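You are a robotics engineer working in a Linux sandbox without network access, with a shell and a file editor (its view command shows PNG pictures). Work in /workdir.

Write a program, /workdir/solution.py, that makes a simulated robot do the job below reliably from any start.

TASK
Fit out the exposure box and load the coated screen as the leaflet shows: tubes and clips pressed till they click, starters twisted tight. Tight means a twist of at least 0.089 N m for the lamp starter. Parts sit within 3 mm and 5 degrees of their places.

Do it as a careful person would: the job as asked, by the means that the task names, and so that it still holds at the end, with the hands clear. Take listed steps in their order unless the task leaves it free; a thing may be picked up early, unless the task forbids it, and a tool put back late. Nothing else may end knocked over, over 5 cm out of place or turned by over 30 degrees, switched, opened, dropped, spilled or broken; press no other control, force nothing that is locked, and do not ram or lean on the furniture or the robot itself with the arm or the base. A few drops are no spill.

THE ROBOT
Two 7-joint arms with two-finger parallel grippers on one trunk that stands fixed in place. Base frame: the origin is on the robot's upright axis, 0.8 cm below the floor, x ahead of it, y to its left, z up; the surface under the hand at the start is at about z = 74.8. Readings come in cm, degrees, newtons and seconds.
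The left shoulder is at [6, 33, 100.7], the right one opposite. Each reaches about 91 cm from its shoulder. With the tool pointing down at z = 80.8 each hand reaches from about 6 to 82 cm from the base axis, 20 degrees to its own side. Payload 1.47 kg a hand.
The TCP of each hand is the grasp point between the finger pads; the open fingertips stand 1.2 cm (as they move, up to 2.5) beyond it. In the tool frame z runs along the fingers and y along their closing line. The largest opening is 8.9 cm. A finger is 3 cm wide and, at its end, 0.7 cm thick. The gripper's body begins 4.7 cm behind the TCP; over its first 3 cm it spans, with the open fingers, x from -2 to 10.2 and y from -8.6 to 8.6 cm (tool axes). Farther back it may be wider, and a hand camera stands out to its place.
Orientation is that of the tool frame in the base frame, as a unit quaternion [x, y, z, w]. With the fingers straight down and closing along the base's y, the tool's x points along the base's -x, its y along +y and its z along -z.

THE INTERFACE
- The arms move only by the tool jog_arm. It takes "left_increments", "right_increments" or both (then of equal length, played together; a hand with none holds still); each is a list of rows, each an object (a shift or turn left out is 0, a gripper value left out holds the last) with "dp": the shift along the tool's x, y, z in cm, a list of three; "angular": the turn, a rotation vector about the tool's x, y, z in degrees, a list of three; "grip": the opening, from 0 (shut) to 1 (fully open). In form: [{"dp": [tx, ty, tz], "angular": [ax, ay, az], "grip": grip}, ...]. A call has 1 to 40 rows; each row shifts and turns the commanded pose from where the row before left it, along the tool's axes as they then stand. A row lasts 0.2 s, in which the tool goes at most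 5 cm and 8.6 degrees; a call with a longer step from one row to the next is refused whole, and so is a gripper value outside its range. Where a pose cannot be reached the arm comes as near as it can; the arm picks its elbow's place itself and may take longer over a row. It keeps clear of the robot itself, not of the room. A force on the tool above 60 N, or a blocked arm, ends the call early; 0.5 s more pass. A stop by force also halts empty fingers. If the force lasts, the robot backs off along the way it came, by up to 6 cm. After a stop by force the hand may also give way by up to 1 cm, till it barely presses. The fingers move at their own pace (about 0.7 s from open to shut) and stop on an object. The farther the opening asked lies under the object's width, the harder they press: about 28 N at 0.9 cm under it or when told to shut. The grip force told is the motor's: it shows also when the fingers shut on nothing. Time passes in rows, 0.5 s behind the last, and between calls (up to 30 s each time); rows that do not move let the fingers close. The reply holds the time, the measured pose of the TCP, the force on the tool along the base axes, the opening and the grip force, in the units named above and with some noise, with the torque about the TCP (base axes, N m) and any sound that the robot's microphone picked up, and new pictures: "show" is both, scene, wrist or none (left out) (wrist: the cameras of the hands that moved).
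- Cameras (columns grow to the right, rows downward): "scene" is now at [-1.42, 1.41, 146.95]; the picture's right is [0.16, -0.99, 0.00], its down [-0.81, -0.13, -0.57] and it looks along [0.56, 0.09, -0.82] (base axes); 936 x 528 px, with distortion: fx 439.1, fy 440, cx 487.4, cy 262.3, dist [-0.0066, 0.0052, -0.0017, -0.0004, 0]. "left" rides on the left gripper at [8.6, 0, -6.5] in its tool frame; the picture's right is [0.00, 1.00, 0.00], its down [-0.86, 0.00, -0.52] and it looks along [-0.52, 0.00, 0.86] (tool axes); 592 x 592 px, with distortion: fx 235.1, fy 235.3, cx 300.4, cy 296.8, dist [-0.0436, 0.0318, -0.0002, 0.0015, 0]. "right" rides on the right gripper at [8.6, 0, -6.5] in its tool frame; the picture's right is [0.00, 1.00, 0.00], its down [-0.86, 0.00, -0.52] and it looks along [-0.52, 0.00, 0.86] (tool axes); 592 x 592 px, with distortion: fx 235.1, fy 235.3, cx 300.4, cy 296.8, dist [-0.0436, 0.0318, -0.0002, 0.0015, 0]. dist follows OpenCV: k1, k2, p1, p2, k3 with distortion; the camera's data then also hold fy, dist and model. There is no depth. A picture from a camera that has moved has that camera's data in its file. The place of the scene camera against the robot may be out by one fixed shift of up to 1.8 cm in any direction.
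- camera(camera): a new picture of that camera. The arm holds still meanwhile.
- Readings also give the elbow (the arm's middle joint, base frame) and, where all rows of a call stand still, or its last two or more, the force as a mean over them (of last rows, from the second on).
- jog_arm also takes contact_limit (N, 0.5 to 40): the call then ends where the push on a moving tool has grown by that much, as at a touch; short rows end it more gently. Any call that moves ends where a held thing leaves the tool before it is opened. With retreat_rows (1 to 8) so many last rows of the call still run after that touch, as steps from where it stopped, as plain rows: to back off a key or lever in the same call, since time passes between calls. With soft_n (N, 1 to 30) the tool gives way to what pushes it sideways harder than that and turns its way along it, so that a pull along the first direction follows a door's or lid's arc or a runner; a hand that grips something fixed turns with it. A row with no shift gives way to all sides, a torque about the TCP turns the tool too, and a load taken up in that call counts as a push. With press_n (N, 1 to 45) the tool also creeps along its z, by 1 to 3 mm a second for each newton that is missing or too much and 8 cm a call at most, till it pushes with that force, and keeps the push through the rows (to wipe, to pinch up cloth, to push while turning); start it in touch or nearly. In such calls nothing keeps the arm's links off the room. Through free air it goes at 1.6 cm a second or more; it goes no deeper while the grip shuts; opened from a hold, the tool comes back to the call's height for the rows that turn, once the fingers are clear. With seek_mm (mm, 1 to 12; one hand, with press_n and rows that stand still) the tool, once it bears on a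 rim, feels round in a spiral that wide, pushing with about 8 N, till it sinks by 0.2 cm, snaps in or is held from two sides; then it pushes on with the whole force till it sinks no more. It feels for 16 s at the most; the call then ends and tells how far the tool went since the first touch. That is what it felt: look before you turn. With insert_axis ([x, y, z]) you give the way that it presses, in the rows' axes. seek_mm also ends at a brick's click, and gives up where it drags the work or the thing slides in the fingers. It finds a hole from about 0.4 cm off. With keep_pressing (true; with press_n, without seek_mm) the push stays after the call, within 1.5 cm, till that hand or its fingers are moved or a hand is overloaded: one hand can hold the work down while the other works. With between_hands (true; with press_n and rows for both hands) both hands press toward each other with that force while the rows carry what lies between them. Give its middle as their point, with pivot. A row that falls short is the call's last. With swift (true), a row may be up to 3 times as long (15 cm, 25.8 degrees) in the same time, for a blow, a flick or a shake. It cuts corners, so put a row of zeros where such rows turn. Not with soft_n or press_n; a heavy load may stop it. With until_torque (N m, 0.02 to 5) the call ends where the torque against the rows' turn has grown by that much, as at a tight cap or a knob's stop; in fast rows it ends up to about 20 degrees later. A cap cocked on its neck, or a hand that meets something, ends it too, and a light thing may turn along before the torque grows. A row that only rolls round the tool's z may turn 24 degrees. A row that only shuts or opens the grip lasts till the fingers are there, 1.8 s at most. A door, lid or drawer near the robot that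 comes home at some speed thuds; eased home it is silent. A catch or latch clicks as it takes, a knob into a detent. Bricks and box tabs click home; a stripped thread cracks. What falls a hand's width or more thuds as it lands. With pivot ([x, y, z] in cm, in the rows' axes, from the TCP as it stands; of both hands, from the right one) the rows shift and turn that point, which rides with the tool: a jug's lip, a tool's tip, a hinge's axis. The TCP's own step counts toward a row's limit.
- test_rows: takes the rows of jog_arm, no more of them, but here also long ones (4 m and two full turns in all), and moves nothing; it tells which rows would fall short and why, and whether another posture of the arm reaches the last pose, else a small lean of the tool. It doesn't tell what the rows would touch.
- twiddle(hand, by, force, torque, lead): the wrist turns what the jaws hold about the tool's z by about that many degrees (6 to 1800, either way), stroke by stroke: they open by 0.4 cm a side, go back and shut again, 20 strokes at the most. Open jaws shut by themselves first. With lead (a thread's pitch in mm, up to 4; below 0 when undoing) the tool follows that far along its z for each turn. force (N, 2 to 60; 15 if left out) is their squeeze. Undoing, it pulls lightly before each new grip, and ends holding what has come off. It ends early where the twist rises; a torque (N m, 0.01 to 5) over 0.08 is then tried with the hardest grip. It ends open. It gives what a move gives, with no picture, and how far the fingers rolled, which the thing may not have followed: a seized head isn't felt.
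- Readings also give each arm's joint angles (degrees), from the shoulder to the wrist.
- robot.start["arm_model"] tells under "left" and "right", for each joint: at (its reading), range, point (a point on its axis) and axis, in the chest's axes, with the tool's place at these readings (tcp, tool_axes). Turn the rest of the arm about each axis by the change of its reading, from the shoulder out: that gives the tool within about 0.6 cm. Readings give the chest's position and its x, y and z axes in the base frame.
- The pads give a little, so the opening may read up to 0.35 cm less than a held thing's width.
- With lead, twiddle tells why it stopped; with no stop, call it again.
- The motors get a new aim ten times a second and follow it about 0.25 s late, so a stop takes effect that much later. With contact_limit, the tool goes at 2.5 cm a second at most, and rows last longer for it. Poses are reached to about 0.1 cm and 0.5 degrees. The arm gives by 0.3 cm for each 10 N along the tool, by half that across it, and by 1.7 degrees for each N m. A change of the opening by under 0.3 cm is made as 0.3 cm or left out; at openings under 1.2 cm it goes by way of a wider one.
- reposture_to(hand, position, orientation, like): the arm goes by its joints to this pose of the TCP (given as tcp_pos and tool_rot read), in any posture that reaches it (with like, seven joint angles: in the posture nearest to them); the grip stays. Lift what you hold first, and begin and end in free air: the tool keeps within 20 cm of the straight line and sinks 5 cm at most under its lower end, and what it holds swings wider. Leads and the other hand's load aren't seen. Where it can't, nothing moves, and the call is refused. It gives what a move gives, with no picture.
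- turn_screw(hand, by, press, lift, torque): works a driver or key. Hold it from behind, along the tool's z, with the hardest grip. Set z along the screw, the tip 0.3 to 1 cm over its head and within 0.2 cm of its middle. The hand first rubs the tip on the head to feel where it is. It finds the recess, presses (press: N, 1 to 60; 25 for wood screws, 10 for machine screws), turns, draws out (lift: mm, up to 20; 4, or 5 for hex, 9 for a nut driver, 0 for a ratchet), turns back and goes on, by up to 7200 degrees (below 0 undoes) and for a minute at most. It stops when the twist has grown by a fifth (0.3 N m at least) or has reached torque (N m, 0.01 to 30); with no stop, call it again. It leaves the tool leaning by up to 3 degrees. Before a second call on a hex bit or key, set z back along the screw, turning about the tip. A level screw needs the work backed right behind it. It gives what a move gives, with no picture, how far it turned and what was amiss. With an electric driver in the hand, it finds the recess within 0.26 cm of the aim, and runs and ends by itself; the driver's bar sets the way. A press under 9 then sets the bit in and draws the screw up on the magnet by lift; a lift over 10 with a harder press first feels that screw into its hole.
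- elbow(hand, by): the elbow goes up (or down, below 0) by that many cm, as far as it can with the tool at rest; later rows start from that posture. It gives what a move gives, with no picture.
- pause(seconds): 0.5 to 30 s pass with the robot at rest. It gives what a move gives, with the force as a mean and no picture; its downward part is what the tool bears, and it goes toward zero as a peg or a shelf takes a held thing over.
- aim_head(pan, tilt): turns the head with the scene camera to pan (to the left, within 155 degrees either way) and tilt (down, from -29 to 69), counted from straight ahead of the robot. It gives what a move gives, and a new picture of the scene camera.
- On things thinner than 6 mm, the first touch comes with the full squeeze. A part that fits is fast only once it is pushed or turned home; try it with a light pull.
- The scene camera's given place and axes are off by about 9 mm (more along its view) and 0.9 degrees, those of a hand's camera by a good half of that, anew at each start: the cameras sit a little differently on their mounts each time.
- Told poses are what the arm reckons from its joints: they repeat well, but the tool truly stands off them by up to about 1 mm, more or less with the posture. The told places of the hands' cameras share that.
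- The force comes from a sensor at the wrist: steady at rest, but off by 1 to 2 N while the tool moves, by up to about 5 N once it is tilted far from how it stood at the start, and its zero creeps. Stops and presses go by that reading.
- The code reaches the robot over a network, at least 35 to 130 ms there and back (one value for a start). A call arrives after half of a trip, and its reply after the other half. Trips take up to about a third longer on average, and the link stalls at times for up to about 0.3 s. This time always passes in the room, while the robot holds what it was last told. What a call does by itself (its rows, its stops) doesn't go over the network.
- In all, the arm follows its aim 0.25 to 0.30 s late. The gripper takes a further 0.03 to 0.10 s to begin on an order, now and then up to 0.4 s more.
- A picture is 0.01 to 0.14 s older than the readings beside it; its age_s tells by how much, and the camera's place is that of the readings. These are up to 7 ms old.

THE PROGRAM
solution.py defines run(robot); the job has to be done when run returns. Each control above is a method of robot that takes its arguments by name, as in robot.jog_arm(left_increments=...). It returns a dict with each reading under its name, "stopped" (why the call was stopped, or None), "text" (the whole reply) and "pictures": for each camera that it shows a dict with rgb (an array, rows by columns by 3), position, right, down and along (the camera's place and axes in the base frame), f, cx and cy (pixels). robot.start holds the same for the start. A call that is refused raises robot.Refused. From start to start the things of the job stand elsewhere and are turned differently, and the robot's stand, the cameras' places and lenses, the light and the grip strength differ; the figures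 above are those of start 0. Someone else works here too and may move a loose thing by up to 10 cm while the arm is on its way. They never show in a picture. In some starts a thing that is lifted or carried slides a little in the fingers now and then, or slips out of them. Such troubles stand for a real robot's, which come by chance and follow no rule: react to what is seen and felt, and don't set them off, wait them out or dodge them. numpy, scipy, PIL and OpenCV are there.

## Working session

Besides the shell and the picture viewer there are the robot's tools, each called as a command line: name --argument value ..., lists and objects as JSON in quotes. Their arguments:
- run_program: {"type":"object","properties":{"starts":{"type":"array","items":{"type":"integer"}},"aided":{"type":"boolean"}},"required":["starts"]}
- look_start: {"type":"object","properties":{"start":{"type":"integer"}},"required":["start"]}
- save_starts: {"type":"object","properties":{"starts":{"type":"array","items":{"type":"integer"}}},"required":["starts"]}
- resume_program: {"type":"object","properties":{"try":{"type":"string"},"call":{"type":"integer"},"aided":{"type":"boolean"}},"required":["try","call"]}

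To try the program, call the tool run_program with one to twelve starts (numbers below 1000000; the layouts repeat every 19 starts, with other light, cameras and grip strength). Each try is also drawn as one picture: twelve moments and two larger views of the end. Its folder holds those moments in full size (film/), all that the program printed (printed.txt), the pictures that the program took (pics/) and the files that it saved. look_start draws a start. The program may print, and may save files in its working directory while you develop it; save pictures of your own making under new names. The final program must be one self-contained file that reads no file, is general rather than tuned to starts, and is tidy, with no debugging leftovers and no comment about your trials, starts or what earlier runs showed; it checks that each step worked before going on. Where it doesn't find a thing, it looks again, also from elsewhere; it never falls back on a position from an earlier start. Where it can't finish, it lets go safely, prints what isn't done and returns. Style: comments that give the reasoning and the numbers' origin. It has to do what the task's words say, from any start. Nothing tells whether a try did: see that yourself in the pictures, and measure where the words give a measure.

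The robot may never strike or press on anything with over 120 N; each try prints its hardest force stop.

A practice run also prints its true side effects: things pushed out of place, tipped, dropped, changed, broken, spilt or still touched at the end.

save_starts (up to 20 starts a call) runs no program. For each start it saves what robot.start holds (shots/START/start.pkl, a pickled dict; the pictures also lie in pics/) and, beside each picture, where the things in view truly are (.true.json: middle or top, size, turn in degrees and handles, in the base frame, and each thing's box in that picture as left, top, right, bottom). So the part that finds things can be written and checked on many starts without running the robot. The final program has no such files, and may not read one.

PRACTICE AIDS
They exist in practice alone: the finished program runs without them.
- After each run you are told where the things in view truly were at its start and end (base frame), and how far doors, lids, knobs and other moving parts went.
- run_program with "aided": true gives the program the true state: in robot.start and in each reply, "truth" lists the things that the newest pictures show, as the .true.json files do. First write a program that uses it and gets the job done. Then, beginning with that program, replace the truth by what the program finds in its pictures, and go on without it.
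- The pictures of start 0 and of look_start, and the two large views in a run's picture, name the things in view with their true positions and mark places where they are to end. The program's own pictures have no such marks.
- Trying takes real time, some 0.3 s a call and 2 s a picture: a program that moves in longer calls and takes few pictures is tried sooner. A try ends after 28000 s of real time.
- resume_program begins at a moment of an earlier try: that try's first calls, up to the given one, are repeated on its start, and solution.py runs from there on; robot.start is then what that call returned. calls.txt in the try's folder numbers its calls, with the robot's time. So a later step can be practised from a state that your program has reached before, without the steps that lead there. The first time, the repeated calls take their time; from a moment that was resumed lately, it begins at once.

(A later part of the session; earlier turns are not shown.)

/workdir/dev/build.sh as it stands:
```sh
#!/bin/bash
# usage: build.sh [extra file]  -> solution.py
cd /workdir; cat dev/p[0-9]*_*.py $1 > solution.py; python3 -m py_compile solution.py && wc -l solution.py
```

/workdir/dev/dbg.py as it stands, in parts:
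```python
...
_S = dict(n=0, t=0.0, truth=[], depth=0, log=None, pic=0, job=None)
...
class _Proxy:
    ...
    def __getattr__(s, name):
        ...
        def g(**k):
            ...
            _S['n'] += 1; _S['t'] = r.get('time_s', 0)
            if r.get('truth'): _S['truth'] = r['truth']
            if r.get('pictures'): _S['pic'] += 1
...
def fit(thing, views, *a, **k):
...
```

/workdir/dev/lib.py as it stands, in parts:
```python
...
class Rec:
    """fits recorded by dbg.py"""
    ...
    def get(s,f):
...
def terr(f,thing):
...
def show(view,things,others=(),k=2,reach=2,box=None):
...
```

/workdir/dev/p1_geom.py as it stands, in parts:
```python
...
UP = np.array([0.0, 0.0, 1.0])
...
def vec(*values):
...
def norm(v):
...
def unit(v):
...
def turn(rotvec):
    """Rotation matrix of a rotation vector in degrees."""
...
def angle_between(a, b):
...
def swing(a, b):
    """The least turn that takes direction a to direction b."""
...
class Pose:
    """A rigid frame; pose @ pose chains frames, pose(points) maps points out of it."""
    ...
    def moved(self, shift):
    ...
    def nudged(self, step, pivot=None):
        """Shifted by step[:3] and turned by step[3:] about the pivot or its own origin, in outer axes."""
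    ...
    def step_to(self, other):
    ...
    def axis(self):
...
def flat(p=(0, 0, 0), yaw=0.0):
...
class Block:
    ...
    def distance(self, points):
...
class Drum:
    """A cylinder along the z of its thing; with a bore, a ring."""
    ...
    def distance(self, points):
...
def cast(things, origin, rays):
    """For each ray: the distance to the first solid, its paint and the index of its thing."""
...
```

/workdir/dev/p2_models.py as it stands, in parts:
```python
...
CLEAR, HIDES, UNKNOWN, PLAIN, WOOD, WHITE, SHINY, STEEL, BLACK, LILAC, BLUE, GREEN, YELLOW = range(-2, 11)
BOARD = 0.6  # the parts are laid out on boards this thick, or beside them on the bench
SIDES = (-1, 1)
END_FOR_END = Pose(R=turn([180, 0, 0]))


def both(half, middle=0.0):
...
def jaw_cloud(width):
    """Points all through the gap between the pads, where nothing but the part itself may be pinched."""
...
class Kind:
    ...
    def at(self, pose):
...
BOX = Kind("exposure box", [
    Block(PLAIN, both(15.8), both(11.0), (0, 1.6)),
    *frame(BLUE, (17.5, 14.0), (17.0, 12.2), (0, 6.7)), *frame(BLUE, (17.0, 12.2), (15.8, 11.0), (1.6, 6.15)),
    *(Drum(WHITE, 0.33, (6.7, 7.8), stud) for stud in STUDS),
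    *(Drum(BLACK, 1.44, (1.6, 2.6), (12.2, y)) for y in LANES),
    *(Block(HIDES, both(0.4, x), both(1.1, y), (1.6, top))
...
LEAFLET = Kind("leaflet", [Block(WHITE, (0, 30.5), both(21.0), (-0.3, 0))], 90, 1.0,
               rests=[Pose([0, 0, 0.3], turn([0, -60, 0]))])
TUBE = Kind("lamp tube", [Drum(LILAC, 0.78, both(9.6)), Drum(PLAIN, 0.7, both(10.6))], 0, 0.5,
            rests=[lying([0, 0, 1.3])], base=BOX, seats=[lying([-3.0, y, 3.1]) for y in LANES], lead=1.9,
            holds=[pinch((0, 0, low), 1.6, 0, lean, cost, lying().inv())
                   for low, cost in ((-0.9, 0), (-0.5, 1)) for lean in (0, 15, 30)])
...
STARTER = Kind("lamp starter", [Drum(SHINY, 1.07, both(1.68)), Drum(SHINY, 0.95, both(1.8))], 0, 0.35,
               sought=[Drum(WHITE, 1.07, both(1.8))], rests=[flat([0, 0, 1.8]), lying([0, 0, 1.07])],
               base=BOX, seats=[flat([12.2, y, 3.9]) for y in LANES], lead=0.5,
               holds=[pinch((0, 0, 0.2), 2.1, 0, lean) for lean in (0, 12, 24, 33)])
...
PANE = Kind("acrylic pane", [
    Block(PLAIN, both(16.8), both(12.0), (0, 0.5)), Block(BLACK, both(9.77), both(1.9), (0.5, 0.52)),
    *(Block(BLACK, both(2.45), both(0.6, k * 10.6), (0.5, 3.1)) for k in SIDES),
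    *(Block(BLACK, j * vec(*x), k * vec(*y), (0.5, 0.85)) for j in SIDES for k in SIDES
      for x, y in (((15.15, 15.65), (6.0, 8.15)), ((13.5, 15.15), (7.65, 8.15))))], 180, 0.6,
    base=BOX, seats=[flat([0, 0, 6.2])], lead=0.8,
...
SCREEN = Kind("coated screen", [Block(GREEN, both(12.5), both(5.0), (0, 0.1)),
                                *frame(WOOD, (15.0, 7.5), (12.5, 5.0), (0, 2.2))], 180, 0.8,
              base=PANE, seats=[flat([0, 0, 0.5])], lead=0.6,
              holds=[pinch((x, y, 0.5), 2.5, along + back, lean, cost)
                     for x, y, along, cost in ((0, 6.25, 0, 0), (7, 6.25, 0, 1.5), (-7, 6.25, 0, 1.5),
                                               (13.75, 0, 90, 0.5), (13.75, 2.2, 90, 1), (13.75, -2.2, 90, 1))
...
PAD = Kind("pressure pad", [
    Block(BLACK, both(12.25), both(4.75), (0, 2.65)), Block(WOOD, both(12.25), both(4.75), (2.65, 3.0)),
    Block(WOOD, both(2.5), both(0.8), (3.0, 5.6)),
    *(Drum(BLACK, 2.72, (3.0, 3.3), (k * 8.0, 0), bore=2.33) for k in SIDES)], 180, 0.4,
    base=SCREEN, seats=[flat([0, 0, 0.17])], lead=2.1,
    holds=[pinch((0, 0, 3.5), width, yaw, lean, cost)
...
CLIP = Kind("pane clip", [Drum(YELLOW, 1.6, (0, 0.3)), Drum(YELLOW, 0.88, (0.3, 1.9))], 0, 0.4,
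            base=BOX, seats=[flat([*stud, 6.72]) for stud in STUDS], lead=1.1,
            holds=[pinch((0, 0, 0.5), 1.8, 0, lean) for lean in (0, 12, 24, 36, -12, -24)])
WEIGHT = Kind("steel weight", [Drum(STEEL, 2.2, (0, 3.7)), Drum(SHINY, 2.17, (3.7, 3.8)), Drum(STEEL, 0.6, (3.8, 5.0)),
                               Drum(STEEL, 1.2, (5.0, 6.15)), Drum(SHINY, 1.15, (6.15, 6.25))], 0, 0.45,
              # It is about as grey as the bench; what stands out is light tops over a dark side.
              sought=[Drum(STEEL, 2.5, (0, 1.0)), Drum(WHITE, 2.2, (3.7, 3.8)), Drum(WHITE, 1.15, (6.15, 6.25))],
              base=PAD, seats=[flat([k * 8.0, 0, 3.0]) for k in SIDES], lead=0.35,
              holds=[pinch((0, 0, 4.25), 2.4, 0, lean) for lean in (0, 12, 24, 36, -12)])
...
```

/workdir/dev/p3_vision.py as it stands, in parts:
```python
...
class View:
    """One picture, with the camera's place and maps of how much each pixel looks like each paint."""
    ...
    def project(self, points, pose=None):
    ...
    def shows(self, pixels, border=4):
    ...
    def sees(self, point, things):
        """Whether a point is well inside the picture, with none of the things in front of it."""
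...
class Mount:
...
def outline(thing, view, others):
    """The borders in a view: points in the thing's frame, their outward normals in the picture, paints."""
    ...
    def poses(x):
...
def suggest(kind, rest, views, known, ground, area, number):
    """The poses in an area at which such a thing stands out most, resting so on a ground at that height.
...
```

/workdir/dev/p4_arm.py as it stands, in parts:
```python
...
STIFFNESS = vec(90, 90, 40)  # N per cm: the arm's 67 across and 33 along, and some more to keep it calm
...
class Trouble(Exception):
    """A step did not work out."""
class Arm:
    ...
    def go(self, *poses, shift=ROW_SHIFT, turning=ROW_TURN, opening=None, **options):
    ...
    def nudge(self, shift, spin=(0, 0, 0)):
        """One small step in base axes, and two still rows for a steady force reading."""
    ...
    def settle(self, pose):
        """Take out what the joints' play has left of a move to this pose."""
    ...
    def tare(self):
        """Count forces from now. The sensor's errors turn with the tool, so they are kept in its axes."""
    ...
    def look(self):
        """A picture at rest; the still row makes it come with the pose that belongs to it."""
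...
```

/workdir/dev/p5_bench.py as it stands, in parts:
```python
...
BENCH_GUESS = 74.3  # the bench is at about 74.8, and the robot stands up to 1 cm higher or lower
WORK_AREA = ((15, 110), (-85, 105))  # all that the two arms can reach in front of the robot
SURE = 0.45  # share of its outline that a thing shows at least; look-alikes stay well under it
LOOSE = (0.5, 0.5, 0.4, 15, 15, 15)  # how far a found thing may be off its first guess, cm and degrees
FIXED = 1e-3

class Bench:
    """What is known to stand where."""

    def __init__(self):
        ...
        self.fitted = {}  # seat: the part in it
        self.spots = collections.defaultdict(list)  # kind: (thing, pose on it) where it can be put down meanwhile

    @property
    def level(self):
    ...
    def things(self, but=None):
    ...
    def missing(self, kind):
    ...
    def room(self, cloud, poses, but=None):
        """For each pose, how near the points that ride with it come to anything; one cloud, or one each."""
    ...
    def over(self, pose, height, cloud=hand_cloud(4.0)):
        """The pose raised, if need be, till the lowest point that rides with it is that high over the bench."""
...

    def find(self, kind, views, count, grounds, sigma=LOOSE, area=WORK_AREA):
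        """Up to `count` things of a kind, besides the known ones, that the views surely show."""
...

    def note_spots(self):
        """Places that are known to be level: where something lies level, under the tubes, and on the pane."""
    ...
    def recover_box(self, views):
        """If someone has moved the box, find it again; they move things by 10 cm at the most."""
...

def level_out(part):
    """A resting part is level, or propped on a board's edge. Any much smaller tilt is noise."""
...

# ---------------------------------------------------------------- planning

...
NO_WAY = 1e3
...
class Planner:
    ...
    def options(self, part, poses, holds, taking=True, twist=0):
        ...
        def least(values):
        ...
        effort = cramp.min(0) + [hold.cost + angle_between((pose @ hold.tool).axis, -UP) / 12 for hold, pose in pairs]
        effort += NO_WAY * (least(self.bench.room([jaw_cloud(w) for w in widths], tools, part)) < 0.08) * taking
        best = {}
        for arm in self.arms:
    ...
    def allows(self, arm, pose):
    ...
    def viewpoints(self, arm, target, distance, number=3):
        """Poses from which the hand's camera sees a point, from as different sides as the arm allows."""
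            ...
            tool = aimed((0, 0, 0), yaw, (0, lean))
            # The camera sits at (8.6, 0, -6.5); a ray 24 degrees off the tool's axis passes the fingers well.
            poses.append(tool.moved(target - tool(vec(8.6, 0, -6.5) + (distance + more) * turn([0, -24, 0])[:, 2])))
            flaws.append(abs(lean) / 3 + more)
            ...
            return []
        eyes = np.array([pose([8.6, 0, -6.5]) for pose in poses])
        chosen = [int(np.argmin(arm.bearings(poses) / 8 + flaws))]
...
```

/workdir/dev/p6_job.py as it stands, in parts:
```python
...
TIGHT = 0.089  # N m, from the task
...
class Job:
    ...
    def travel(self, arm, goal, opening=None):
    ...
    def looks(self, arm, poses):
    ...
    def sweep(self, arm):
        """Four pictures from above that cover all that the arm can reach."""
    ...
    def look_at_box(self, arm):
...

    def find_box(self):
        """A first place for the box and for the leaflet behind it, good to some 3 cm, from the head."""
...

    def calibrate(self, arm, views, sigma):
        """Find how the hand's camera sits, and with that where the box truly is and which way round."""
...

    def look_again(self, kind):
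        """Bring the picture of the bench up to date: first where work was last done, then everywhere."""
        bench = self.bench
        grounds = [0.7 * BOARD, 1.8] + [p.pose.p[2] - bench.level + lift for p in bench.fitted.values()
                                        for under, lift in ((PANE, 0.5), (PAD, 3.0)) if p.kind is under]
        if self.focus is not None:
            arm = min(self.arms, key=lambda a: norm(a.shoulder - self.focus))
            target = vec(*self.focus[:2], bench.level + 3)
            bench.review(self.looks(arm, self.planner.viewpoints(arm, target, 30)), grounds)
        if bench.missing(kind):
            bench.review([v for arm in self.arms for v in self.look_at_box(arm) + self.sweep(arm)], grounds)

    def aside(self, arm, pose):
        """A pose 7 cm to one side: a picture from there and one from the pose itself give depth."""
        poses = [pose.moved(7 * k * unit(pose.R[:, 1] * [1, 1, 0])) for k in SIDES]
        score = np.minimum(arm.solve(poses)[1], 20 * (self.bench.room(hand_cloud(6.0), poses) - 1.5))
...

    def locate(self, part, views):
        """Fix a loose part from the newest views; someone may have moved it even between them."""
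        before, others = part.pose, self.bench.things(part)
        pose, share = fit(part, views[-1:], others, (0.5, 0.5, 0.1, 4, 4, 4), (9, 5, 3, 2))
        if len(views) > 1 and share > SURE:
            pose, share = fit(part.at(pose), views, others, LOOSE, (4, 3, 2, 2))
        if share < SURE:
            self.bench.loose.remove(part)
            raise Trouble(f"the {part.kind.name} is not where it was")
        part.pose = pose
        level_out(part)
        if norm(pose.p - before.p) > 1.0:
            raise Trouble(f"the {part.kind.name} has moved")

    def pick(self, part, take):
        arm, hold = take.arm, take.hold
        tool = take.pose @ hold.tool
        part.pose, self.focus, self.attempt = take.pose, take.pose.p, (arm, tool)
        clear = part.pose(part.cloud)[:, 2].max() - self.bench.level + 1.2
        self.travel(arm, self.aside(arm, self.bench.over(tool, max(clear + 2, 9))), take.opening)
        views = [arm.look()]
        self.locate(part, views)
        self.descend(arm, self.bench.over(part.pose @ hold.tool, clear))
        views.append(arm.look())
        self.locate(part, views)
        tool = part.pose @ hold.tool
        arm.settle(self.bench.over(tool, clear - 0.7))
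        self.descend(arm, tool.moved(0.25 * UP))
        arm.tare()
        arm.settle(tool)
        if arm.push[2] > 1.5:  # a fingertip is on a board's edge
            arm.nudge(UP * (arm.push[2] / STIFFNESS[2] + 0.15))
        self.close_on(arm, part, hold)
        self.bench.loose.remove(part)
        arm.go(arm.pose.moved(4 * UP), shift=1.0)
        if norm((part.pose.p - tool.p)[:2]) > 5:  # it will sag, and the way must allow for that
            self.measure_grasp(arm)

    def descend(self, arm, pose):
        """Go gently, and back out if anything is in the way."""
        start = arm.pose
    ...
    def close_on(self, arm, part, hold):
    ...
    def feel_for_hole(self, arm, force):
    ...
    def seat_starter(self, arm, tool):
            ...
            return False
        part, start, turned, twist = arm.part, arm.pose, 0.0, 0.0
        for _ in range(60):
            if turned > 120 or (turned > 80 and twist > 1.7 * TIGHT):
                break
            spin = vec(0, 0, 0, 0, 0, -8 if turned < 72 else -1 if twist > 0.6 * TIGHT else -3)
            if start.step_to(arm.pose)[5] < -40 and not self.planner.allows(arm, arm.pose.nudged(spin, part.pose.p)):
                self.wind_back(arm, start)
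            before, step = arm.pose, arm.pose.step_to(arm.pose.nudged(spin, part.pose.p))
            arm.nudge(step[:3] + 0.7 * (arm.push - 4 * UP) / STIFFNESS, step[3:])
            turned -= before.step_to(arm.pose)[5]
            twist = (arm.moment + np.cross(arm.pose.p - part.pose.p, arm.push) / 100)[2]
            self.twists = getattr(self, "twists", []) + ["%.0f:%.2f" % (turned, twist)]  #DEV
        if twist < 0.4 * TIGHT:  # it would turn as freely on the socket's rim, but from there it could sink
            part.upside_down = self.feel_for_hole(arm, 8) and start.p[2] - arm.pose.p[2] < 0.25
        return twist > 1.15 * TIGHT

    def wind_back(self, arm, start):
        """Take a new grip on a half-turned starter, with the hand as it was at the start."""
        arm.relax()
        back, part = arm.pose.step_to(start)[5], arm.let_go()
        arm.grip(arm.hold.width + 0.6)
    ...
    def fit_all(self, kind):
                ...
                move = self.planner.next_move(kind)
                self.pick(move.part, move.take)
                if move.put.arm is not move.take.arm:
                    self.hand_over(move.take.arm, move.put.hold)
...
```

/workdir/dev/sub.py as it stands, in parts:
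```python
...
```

View /workdir/tmp/a.png

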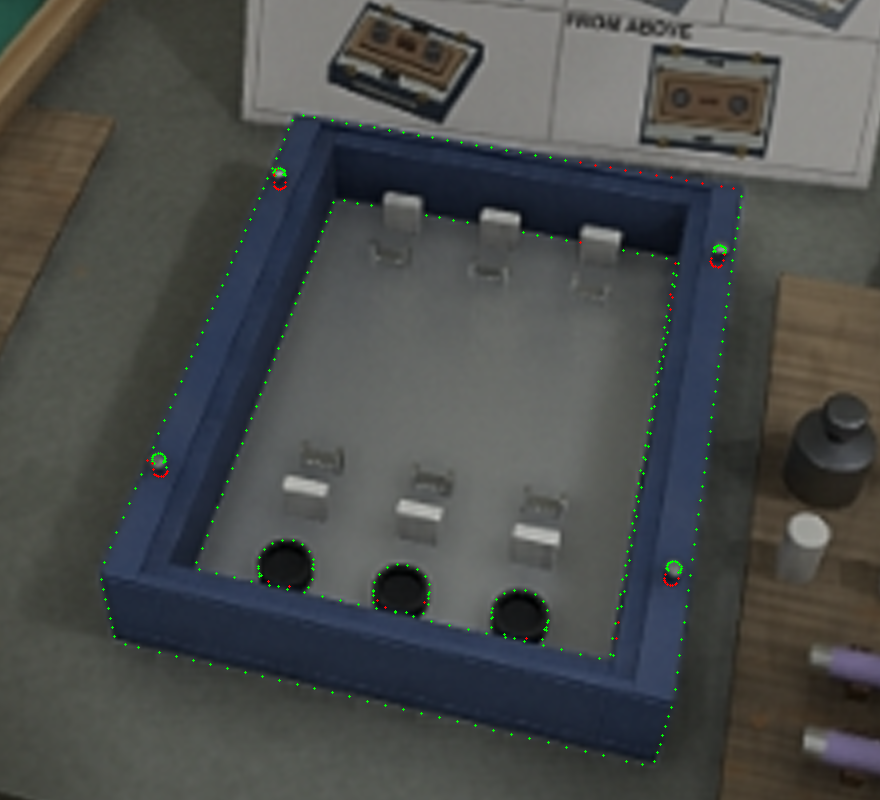

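```bash
cd /workdir && export OMP_NUM_THREADS=1 OPENBLAS_NUM_THREADS=1 && python3 - <<'E'
import sys; sys.path.insert(0,'dev')
from sub import *
sub('p2_models.py','''                               Drum(STEEL, 1.2, (5.0, 6.15)), Drum(SHINY, 1.15, (6.15, 6.25))], 0, 0.45,''',
'''                               Drum(SHINY, 1.2, (5.05, 6.0)), Drum(SHINY, 1.0, (6.0, 6.2))], 0, 0.45,''')
sub('p5_bench.py','''SURE = 0.45  # share of its outline that a thing shows at least; look-alikes stay well under it
''','''SURE = 0.45  # share of its outline that a thing shows in fair light; look-alikes stay under it
PRESENT = 0.25  # the share that it shows even in shade; a bare board gives about 0.1
''')
between('p5_bench.py','    def find(self, kind','    def note_spots','''    def find(self, kind, views, count, grounds, sigma=LOOSE, area=WORK_AREA, least=SURE):
        """Up to `count` things of a kind, besides the known ones, that show that share of their outline."""
        known, tried, found = self.things(), [], []
        for ground, rest in itertools.product(grounds, kind.rests):
            for pose in suggest(kind, rest, views, known, self.level + ground, area, count + 5):
                near = [view for view in views if view.shows(view.project(pose.p), -20)]
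                if len(near) >= min(len(views), 2):
                    pose, share = fit(kind.at(pose), near, known, sigma)
                    tried.append((pose, share - 0.1 * sum(norm(pose.p - p) < 2 for p in self.mirages[kind])))
        for pose, share in sorted(tried, key=share_of, reverse=True):
            thing = kind.at(pose)
            solid = [t for t in known + found if t.kind]
            if share > least and all(t.distance(pose(thing.cloud)).min() > -0.55 for t in solid):
                found.append(thing)
        self.tried = tried  #DEV
        return found[:count]

    def measure(self, part, views, reaches=(6, 3, 2, 2)):
        """Fix a loose part from two or more views; returns the share of its outline that they show.

        It lies level or is propped on a board's edge. Any much smaller tilt is noise."""
        others, propped = self.things(part), np.degrees(BOARD / (2 * part.hull.half.max()))
        pose, share = fit(part, views, others, LOOSE, reaches)
        for yaw in range(0, 360, 60) if part.kind is CLIP else ():  # its outline hardly leads the fit to its tilt
            tilted = part.pose.nudged(np.r_[0, 0, 0, swing(part.pose.axis, flat(yaw=yaw)([0.3, 0, 1]))], pose([0, 0, 0.6]))
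            other, better = fit(part.at(tilted), views, others, LOOSE, (4, 3, 2, 2))
            if better > share + 0.03:
                pose, share = other, better
        rest = min(part.kind.rests, key=lambda r: abs(r.axis[2] - pose.axis[2]))
        level = unit([*pose.axis[:2], 0]) * rest.axis[0] + UP * rest.axis[2]
        if angle_between(pose.axis, level) < 0.75 * propped:
            pose = pose.nudged(np.r_[0, 0, 0, swing(pose.axis, level)], pose(part.hull.middle))
            pose = fit(part.at(pose), views, others, (*LOOSE[:3], FIXED, FIXED, 5), (2, 2))[0]
        part.pose = pose
        return share

    def forget(self, part):
        self.loose.remove(part)
        self.mirages[part.kind].append(part.pose.p)

    def review(self, views, grounds=(0.7 * BOARD,), **search):
        """Bring the loose parts up to date with the views: forget what has gone and find what is missing."""
        def plain(part):
            return [view for view in views if view.sees(part.pose(part.hull.middle), self.things(part))]

        self.recover_box([view for view in views if view.sees(self.box.pose.p, [])])
        for part in self.loose[:]:
            if len(plain(part)) > 1 and self.measure(part, plain(part)) < (SURE + PRESENT) / 2:
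                self.loose.remove(part)
        for kind in (SCREEN, PANE, PAD, TUBE, CLIP, WEIGHT, STARTER):  # the plainest first: they explain most
            found = self.find(kind, views, self.missing(kind), grounds, **search) if self.missing(kind) else []
            self.loose += found
            for part in found:
                self.measure(part, plain(part), (3, 2))

''')
sub('p5_bench.py','''where it can be put down meanwhile
''','''where it can be put down meanwhile
        self.mirages = collections.defaultdict(list)  # kind: places where one was not there on a closer look
''')
between('p5_bench.py','def level_out(part)','# ---------------------------------------------------------------- planning','')
sub('p5_bench.py','''class Bench:
''','''def share_of(result):
    return result[1]


class Bench:
''')
sub('p5_bench.py','''        effort += NO_WAY * (least(self.bench.room([jaw_cloud(w) for w in widths], tools, part)) < 0.08) * taking
''','''        if taking:
            effort += NO_WAY * (least(self.bench.room([jaw_cloud(w) for w in widths], tools, part)) < 0.08)
            sights = unit([tool(CAMERA) + 2 * UP - poses[0].p for tool in tools])
            effort += 2.5 * (least(cast(self.bench.things(part), poses[0].p + 0.3 * UP, sights)[0]) < 15)
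''')
sub('p5_bench.py','''            # The camera sits at (8.6, 0, -6.5); a ray 24 degrees off the tool's axis passes the fingers well.
            poses.append(tool.moved(target - tool(vec(8.6, 0, -6.5) + (distance + more) * turn([0, -24, 0])[:, 2])))''',
'''            # A ray 24 degrees off the tool's axis passes the fingers well.
            poses.append(tool.moved(target - tool(CAMERA + (distance + more) * turn([0, -24, 0])[:, 2])))''')
sub('p5_bench.py','pose([8.6, 0, -6.5]) for pose in poses','pose(CAMERA) for pose in poses')
sub('p2_models.py','''END_FOR_END = Pose(R=turn([180, 0, 0]))
''','''END_FOR_END = Pose(R=turn([180, 0, 0]))
CAMERA = vec(8.6, 0, -6.5)  # a hand's camera in the tool frame
''')
between('p6_job.py','    def find_box(self)','    def calibrate','''    def glances(self):
        """Pictures of the whole bench, one by one as they are needed: from the head, then from the hands."""
        for aside, tilt in ((0, 48), (-20, 42), (20, 54)):
            reply = self.robot.aim_head(pan=self.robot.start["head pan, tilt"][0] + aside, tilt=tilt)
            yield View(reply["pictures"]["scene"])
        for arm in () if self.bench.box else self.arms:
            yield from self.sweep(arm)

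    def find_box(self):
        """A first place for the box and for the leaflet behind it, good to some 3 cm."""
        bench, leaflets = self.bench, []
        for view in self.glances():
            bench.box = bench.box or next(iter(bench.find(BOX, [view], 1, [0], (2, 2, 2, 1, 1, 4))), None)
            if bench.box:
                behind = ((bench.box.pose.p[0] + 10, 115), both(45, bench.box.pose.p[1]))
                leaflets = bench.find(LEAFLET, [view], 1, [0], (2, 2, 0.5, FIXED, FIXED, 6), behind)
                if leaflets:
                    break
        if not bench.box:
            raise Trouble("the exposure box is not to be seen")
        drop = (BENCH_GUESS - bench.level) * UP  # the head's camera knows its own height less well than that
        bench.fixtures += [leaflet.at(leaflet.pose.moved(drop)) for leaflet in leaflets]
        bench.box.pose = flat(bench.box.pose.p + drop, bench.box.pose.yaw)

''')
between('p6_job.py','    def look_again(self, kind)','    def aside','''    def look_again(self, kind):
        """Bring the picture of the bench up to date: first where work was last done, then everywhere."""
        bench = self.bench
        grounds = [0.7 * BOARD, 1.5] + [p.pose.p[2] - bench.level + lift for p in bench.fitted.values()
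                                        for under, lift in ((PANE, 0.5), (PAD, 3.0)) if p.kind is under]
        if self.focus is not None:
            arm = min(self.arms, key=lambda a: norm(a.shoulder - self.focus))
            views = self.looks(arm, self.planner.viewpoints(arm, vec(*self.focus[:2], bench.level + 3), 30))
            reach = 14 + kind.at(Pose()).hull.half.max()  # someone may move a thing by 10 cm
            bench.review(views, grounds, area=[both(reach, middle) for middle in self.focus[:2]])
        if bench.missing(kind):
            views = [view for arm in self.arms for view in self.look_at_box(arm) + self.sweep(arm)]
            bench.review(views, grounds, least=(SURE + PRESENT) / 2)  # the closer look before taking it will tell

''')
between('p6_job.py','    def locate(self, part, views)','    def descend','''    def locate(self, part, views):
        """Fix a loose part from the newest views; someone may have moved it even between them."""
        others = self.bench.things(part)
        if len(outline(part, views[-1], others)[0]) > 12:  # or else something is in front of it
            part.pose, share = fit(part, views[-1:], others, (0.5, 0.5, 0.1, 2, 2, 4), (9, 5, 3, 2))
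            if len(views) > 1 and share > PRESENT:
                share = self.bench.measure(part, views, (4, 3, 2, 2)) - 0.05
            if share < PRESENT:
                self.bench.forget(part)
                raise Trouble(f"the {part.kind.name} is not where it was")

    def pick(self, part, take):
        """Take a part, unless it lies so differently from what was thought that a new plan is needed."""
        arm, hold = take.arm, take.hold
        tool = take.pose @ hold.tool
        part.pose, self.focus, self.attempt = take.pose, take.pose.p, (arm, tool)
        clear = part.pose(part.cloud)[:, 2].max() - self.bench.level + 1.2
        self.travel(arm, self.aside(arm, self.bench.over(tool, max(clear + 2, 9))), take.opening)
        views = [arm.look()]
        self.locate(part, views)
        self.descend(arm, self.bench.over(part.pose @ hold.tool, max(clear + 2, 9)), 2.0)
        self.descend(arm, self.bench.over(part.pose @ hold.tool, clear))
        views.append(arm.look())
        self.locate(part, views)
        if norm(part.pose.p - take.pose.p) > 1.0 or angle_between(part.pose.axis, take.pose.axis) > 8:
            return False
        tool = part.pose @ hold.tool
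        arm.settle(self.bench.over(tool, clear - 0.7))
        self.descend(arm, tool.moved(0.25 * UP))
        arm.tare()
        arm.settle(tool)
        if arm.push[2] > 1.5:  # a fingertip is on a board's edge
            arm.nudge(UP * (arm.push[2] / STIFFNESS[2] + 0.15))
        self.close_on(arm, part, hold)
        self.bench.loose.remove(part)
        arm.go(arm.pose.moved(4 * UP), shift=1.0)
        if norm((part.pose.p - tool.p)[:2]) > 5:  # it will sag, and the way must allow for that
            self.measure_grasp(arm)
        return True

'''.replace("        self.descend(arm, self.bench.over(part.pose @ hold.tool, max(clear + 2, 9)), 2.0)\n","        arm.go(self.bench.over(part.pose @ hold.tool, max(clear + 2, 9)), shift=2.0)\n"))
sub('p6_job.py','''                self.pick(move.part, move.take)
''','''                if not self.pick(move.part, move.take):
                    continue
''')
between('p6_job.py','        part, start, turned, twist = arm.part','    def wind_back','''        part, start, turned, twist = arm.part, arm.pose, 0.0, 0.0
        for _ in range(70):
            if turned > 120 or (turned > 80 and twist > 2 * TIGHT):
                break
            # Against the stop each degree adds 0.6 N m, so the steps are small where it may come.
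            near_stop = turned > 86 and (turned < 93 or twist > 0.35 * TIGHT)
            spin = vec(0, 0, 0, 0, 0, -0.6 if near_stop else -8 if turned < 76 else -3)
            if start.step_to(arm.pose)[5] < -40 and not self.planner.allows(arm, arm.pose.nudged(spin, part.pose.p)):
                self.wind_back(arm, start)
            before, step = arm.pose, arm.pose.step_to(arm.pose.nudged(spin, part.pose.p))
            arm.nudge(step[:3] + 0.7 * (arm.push - 4 * UP) / STIFFNESS, step[3:])
            turned -= before.step_to(arm.pose)[5]
            twist = (arm.moment + np.cross(arm.pose.p - part.pose.p, arm.push) / 100)[2]
            self.twists = getattr(self, "twists", []) + ["%.0f:%.2f" % (turned, twist)]  #DEV
        if twist < 0.4 * TIGHT:  # it would turn as freely on the socket's rim, but from there it could sink
            held = self.feel_for_hole(arm, 8) or start.p[2] - tool.p[2] < 0.15
            part.upside_down = held and start.p[2] - arm.pose.p[2] < 0.25
        return twist > 1.15 * TIGHT

''')
sub('dbg.py','''            if r.get('truth')''','''            if _S['t'] > 2600: raise RuntimeError('dev time cap')
            if r.get('truth')''')
E
cat > /tmp/c1.py <<'E'
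import sys; sys.path.insert(0,'/workdir/dev')
from lib import *
import time
for d in sorted(glob.glob('/workdir/data/02[45]_start*')):
    R=Rec(d)
    for f in R.fits:
        if f['who']=='locate' and len(f['views'])==2 and f['thing'][0] in sys.argv[1:] and f['n']<1100:
            t,V,O,_=R.get(f); b=Bench(); b.loose=O; t0=time.time()
            old=t.at(Pose(*f['result'][:2])); sh=b.measure(t,V,(4,3,2,2))
            c=t.pose(t.hull.middle); T=min((x for x in f['truth'] if x['name']==t.kind.name),key=lambda x:norm(c-x['centre']))
            print(d[-11:],f['n'],'old %.2f'%f['result'][2],terr(f,old),'%.0f'%angle_between(old.pose.axis,UP),'new %.2f'%sh,terr(f,t),'%.0f'%angle_between(t.pose.axis,UP),'true',T['tilt'],'%.1fs'%(time.time()-t0))
E
python3 /tmp/c1.py "pane clip" "steel weight"
```

```text
025_start20 465 old 0.85 [ 0.   -0.01  0.02] 4 new 0.85 [-0.03 -0.02 -0.01] 0 true 0 0.2s
025_start20 513 old 0.78 [-0.02 -0.02  0.  ] 3 new 0.78 [-0.01 -0.04  0.02] 0 true 0 0.2s
025_start20 549 old 0.79 [-0.04  0.04 -0.03] 15 new 0.79 [-0.04  0.04 -0.03] 15 true 14 0.2s
025_start20 580 old 0.91 [ 0.05 -0.01  0.02] 4 new 0.91 [ 0.01  0.04 -0.02] 0 true 0 0.3s
025_start20 618 old 0.71 [ 0.1 -0.  -0. ] 16 new 0.89 [0.11 0.07 0.04] 21 true 21 0.2s
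025_start20 633 old 0.85 [-0.01 -0.1   0.04] 14 new 0.85 [-0.01 -0.1   0.04] 14 true 21 0.3s
025_start20 663 old 0.96 [0.1  0.04 0.02] 4 new 0.96 [0.02 0.03 0.08] 0 true 0 0.3s
025_start20 688 old 0.94 [0.11 0.05 0.02] 5 new 0.94 [0.   0.04 0.06] 0 true 0 0.3s
025_start23 387 old 0.91 [0.06 0.03 0.03] 4 new 0.91 [0.03 0.04 0.03] 0 true 0 0.2s
025_start23 445 old 0.89 [ 0.07 -0.03 -0.  ] 3 new 0.89 [ 0.04 -0.02 -0.03] 0 true 0 0.2s
025_start23 497 old 0.89 [0.11 0.   0.05] 3 new 0.93 [0.08 0.01 0.03] 0 true 0 0.2s
025_start23 553 old 0.83 [ 0.1  -0.    0.03] 20 new 0.83 [ 0.1  -0.    0.03] 20 true 21 0.2s
025_start23 584 old 0.94 [ 0.16 -0.04  0.03] 3 new 0.94 [ 0.1   0.   -0.03] 0 true 0 0.3s
025_start25 548 old 0.86 [-0.05 -0.06 -0.03] 3 new 0.86 [-0.06 -0.06 -0.03] 0 true 0 0.2s
025_start25 604 old 0.81 [-0.1   0.02 -0.1 ] 3 new 0.81 [-0.09  0.03 -0.08] 0 true 0 0.2s
025_start25 647 old 0.85 [-0.07 -0.02 -0.04] 3 new 0.85 [-0.06 -0.    0.02] 0 true 0 0.2s
025_start25 703 old 0.89 [ 0.03 -0.04 -0.05] 17 new 0.93 [ 0.03 -0.03 -0.04] 17 true 19 0.2s
025_start25 735 old 0.92 [-0.06 -0.02 -0.04] 2 new 0.92 [-0.06 -0.   -0.02] 0 true 0 0.2s
025_start27 411 old 0.74 [ 0.03  0.02 -0.05] 3 new 0.74 [ 0.01  0.01 -0.06] 0 true 0 0.2s
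025_start27 458 old 0.81 [-0.03  0.09 -0.14] 2 new 0.81 [-0.04  0.11 -0.16] 0 true 0 0.2s
025_start27 516 old 0.63 [-0.05 -0.03 -0.03] 2 new 0.72 [-0.05 -0.03  0.04] 0 true 0 0.2s
025_start27 564 old 0.64 [-0.06 -0.11 -0.08] 4 new 0.64 [-0.07 -0.12 -0.12] 0 true 0 0.2s
025_start28 641 old 0.96 [0.02 0.05 0.02] 3 new 0.96 [-0.    0.05  0.02] 0 true 0 0.2s
025_start28 676 old 0.87 [-0.06 -0.02  0.01] 2 new 0.87 [-0.07 -0.02  0.02] 0 true 0 0.2s
025_start28 705 old 0.84 [ 0.01 -0.01 -0.01] 3 new 0.84 [-0.01  0.    0.03] 0 true 0 0.2s
025_start28 735 old 0.72 [-0.04 -0.03  0.02] 15 new 0.72 [-0.04 -0.03  0.02] 15 true 16 0.2s
025_start28 763 old 0.85 [-0.01  0.01  0.02] 5 new 0.85 [-0.02  0.01  0.05] 0 true 0 0.2s
025_start29 894 old 0.83 [-0.06  0.1   0.03] 3 new 0.83 [-0.09  0.09  0.09] 0 true 0 0.2s
025_start29 935 old 0.80 [-0.02  0.01  0.01] 2 new 0.80 [-0.01  0.01  0.06] 0 true 0 0.2s
025_start29 957 old 0.86 [ 0.04 -0.04 -0.01] 4 new 0.86 [ 0.01 -0.07 -0.07] 0 true 0 0.2s
025_start29 1006 old 0.88 [-0.01  0.    0.01] 3 new 0.88 [-0.03 -0.01 -0.01] 0 true 0 0.2s
025_start29 1032 old 0.87 [ 0.01 -0.02  0.02] 3 new 0.87 [-0.02 -0.06 -0.04] 0 true 0 0.2s
025_start29 1058 old 0.82 [-0.01  0.01  0.02] 3 new 0.82 [-0.02 -0.01  0.  ] 0 true 0 0.2s
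025_start33 337 old 0.81 [ 0.05 -0.02  0.02] 4 new 0.81 [ 0.   -0.03 -0.04] 0 true 0 0.2s
025_start33 386 old 0.89 [-0.04 -0.02 -0.01] 3 new 0.89 [-0.03 -0.01  0.02] 0 true 0 0.2s
025_start33 441 old 0.89 [-0.03 -0.01  0.04] 2 new 0.89 [-0.03 -0.    0.09] 0 true 0 0.2s
025_start33 488 old 0.80 [ 0.02 -0.05 -0.08] 13 new 0.80 [ 0.02 -0.05 -0.08] 13 true 17 0.2s
025_start33 519 old 0.89 [-0.05 -0.02  0.05] 3 new 0.89 [-0.08 -0.01  0.04] 0 true 0 0.2s
025_start33 627 old 0.44 [-0.01  0.01  0.02] 0 new 0.55 [ 0.02 -0.01  0.12] 0 true 0 0.1s
```

```bash
cd /workdir && export OMP_NUM_THREADS=1 OPENBLAS_NUM_THREADS=1 && python3 - <<'E'
import sys; sys.path.insert(0,'dev')
from sub import *
between('p6_job.py','        if twist < 0.4 * TIGHT:  # it would','        return twist > 1.15','''        # It would turn as freely on the socket's rim, but there it stands 0.5 cm higher.
        part.upside_down = twist < 0.4 * TIGHT and arm.pose.p[2] - tool.p[2] < 0.3
''')
E
cat dev/dry.py | head -40; timeout 500 python3 dev/dry.py 1 4 12 2>&1 | tail -12 | cut -c1-250; dev/build.sh dev/dbg.py
```

```text
"""planner dry run on the true layouts: no vision, no physics"""
import sys,time; sys.path.insert(0,'/workdir/dev')
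from lib import *
class Rb: pass
def truth(s):
    T={}
    for c in ('scene','left','right'):
        for t in json.load(open(f'/workdir/shots/{s}/pics/000_{c}.true.json'))['things']: T[t['name'],tuple(t['centre'])]=t
    return list(T.values())
for s in map(int,sys.argv[1:]):
    r=Rb(); r.start=pickle.load(open(f'/workdir/shots/{s}/start.pkl','rb')); J=Job(r); B=J.bench; P=J.planner; t0=time.time()
    T=truth(s); B.box=from_truth(T[0]); B.loose=[from_truth(t) for t in T[1:]]
    for p in B.loose:
        if p.kind is not TUBE and p.kind is not STARTER: p.pose.p[2]=max(p.pose.p[2],B.level)
    yw=[heading(p.pose.axis) for p in B.loose if p.kind is TUBE][0]+90
    F=flat(B.box.pose.p,yw); ext=F.local(B.box.pose(B.box.cloud))[:,0].max()
    B.fixtures.append(LEAFLET.at(F@flat([ext+8,0,0])@LEAFLET.rests[0])); B.note_spots()
    for a in J.arms: a.pose=J.rest_pose(a)
    out=[]; vp=[len(P.viewpoints(a,B.box.pose([0,0,4]),34)) for a in J.arms]
    def go(a,goal):
        try:
            ps=P.route(a,goal); a.pose=goal; return ps[0].p[2]-B.level
        except Trouble: a.pose=goal; out.append('NOROUTE'); return 0
    for kind in ORDER:
        out.append('|'+kind.name.split()[1][:2])
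        for n in range(9):
            if all(x in B.fitted for x in kind.seats): break
            try: m=P.next_move(kind)
            except Trouble as e:
                out.append('FAIL')
                for x in kind.seats:
                    if x not in B.fitted: B.fitted[x]=kind.at(B.base(kind).pose@x)
                break
            a=m.take.arm; tool=m.take.pose@m.take.hold.tool; a.width=m.take.opening
            go(a,J.aside(a,B.over(tool,9))); a.pose=tool.moved(3*UP); B.loose.remove(m.part)
            a=m.put.arm; a.part=m.part; a.grasp=m.put.hold.tool.inv(); a.width=m.put.hold.width
            t2=m.put.pose@m.put.hold.tool; pose=t2.moved((kind.lead+3)*UP)
            h=go(a,pose.moved(UP*max(B.level+9.2-pose(a.grasp(m.part.cloud))[:,2].min(),0))); a.part=None; m.part.pose=m.put.pose
            if m.seat: B.fitted[m.seat]=m.part
            else: B.loose.append(m.part)
1 [3, 3] st L:1 R:1 Lx:2  14s
4 [3, 3] st Rx0/24:3 R12/12:4 R24/24:7  14s
12 [3, 3] st L:1 R:1 R:1  13s
1808 solution.py
```

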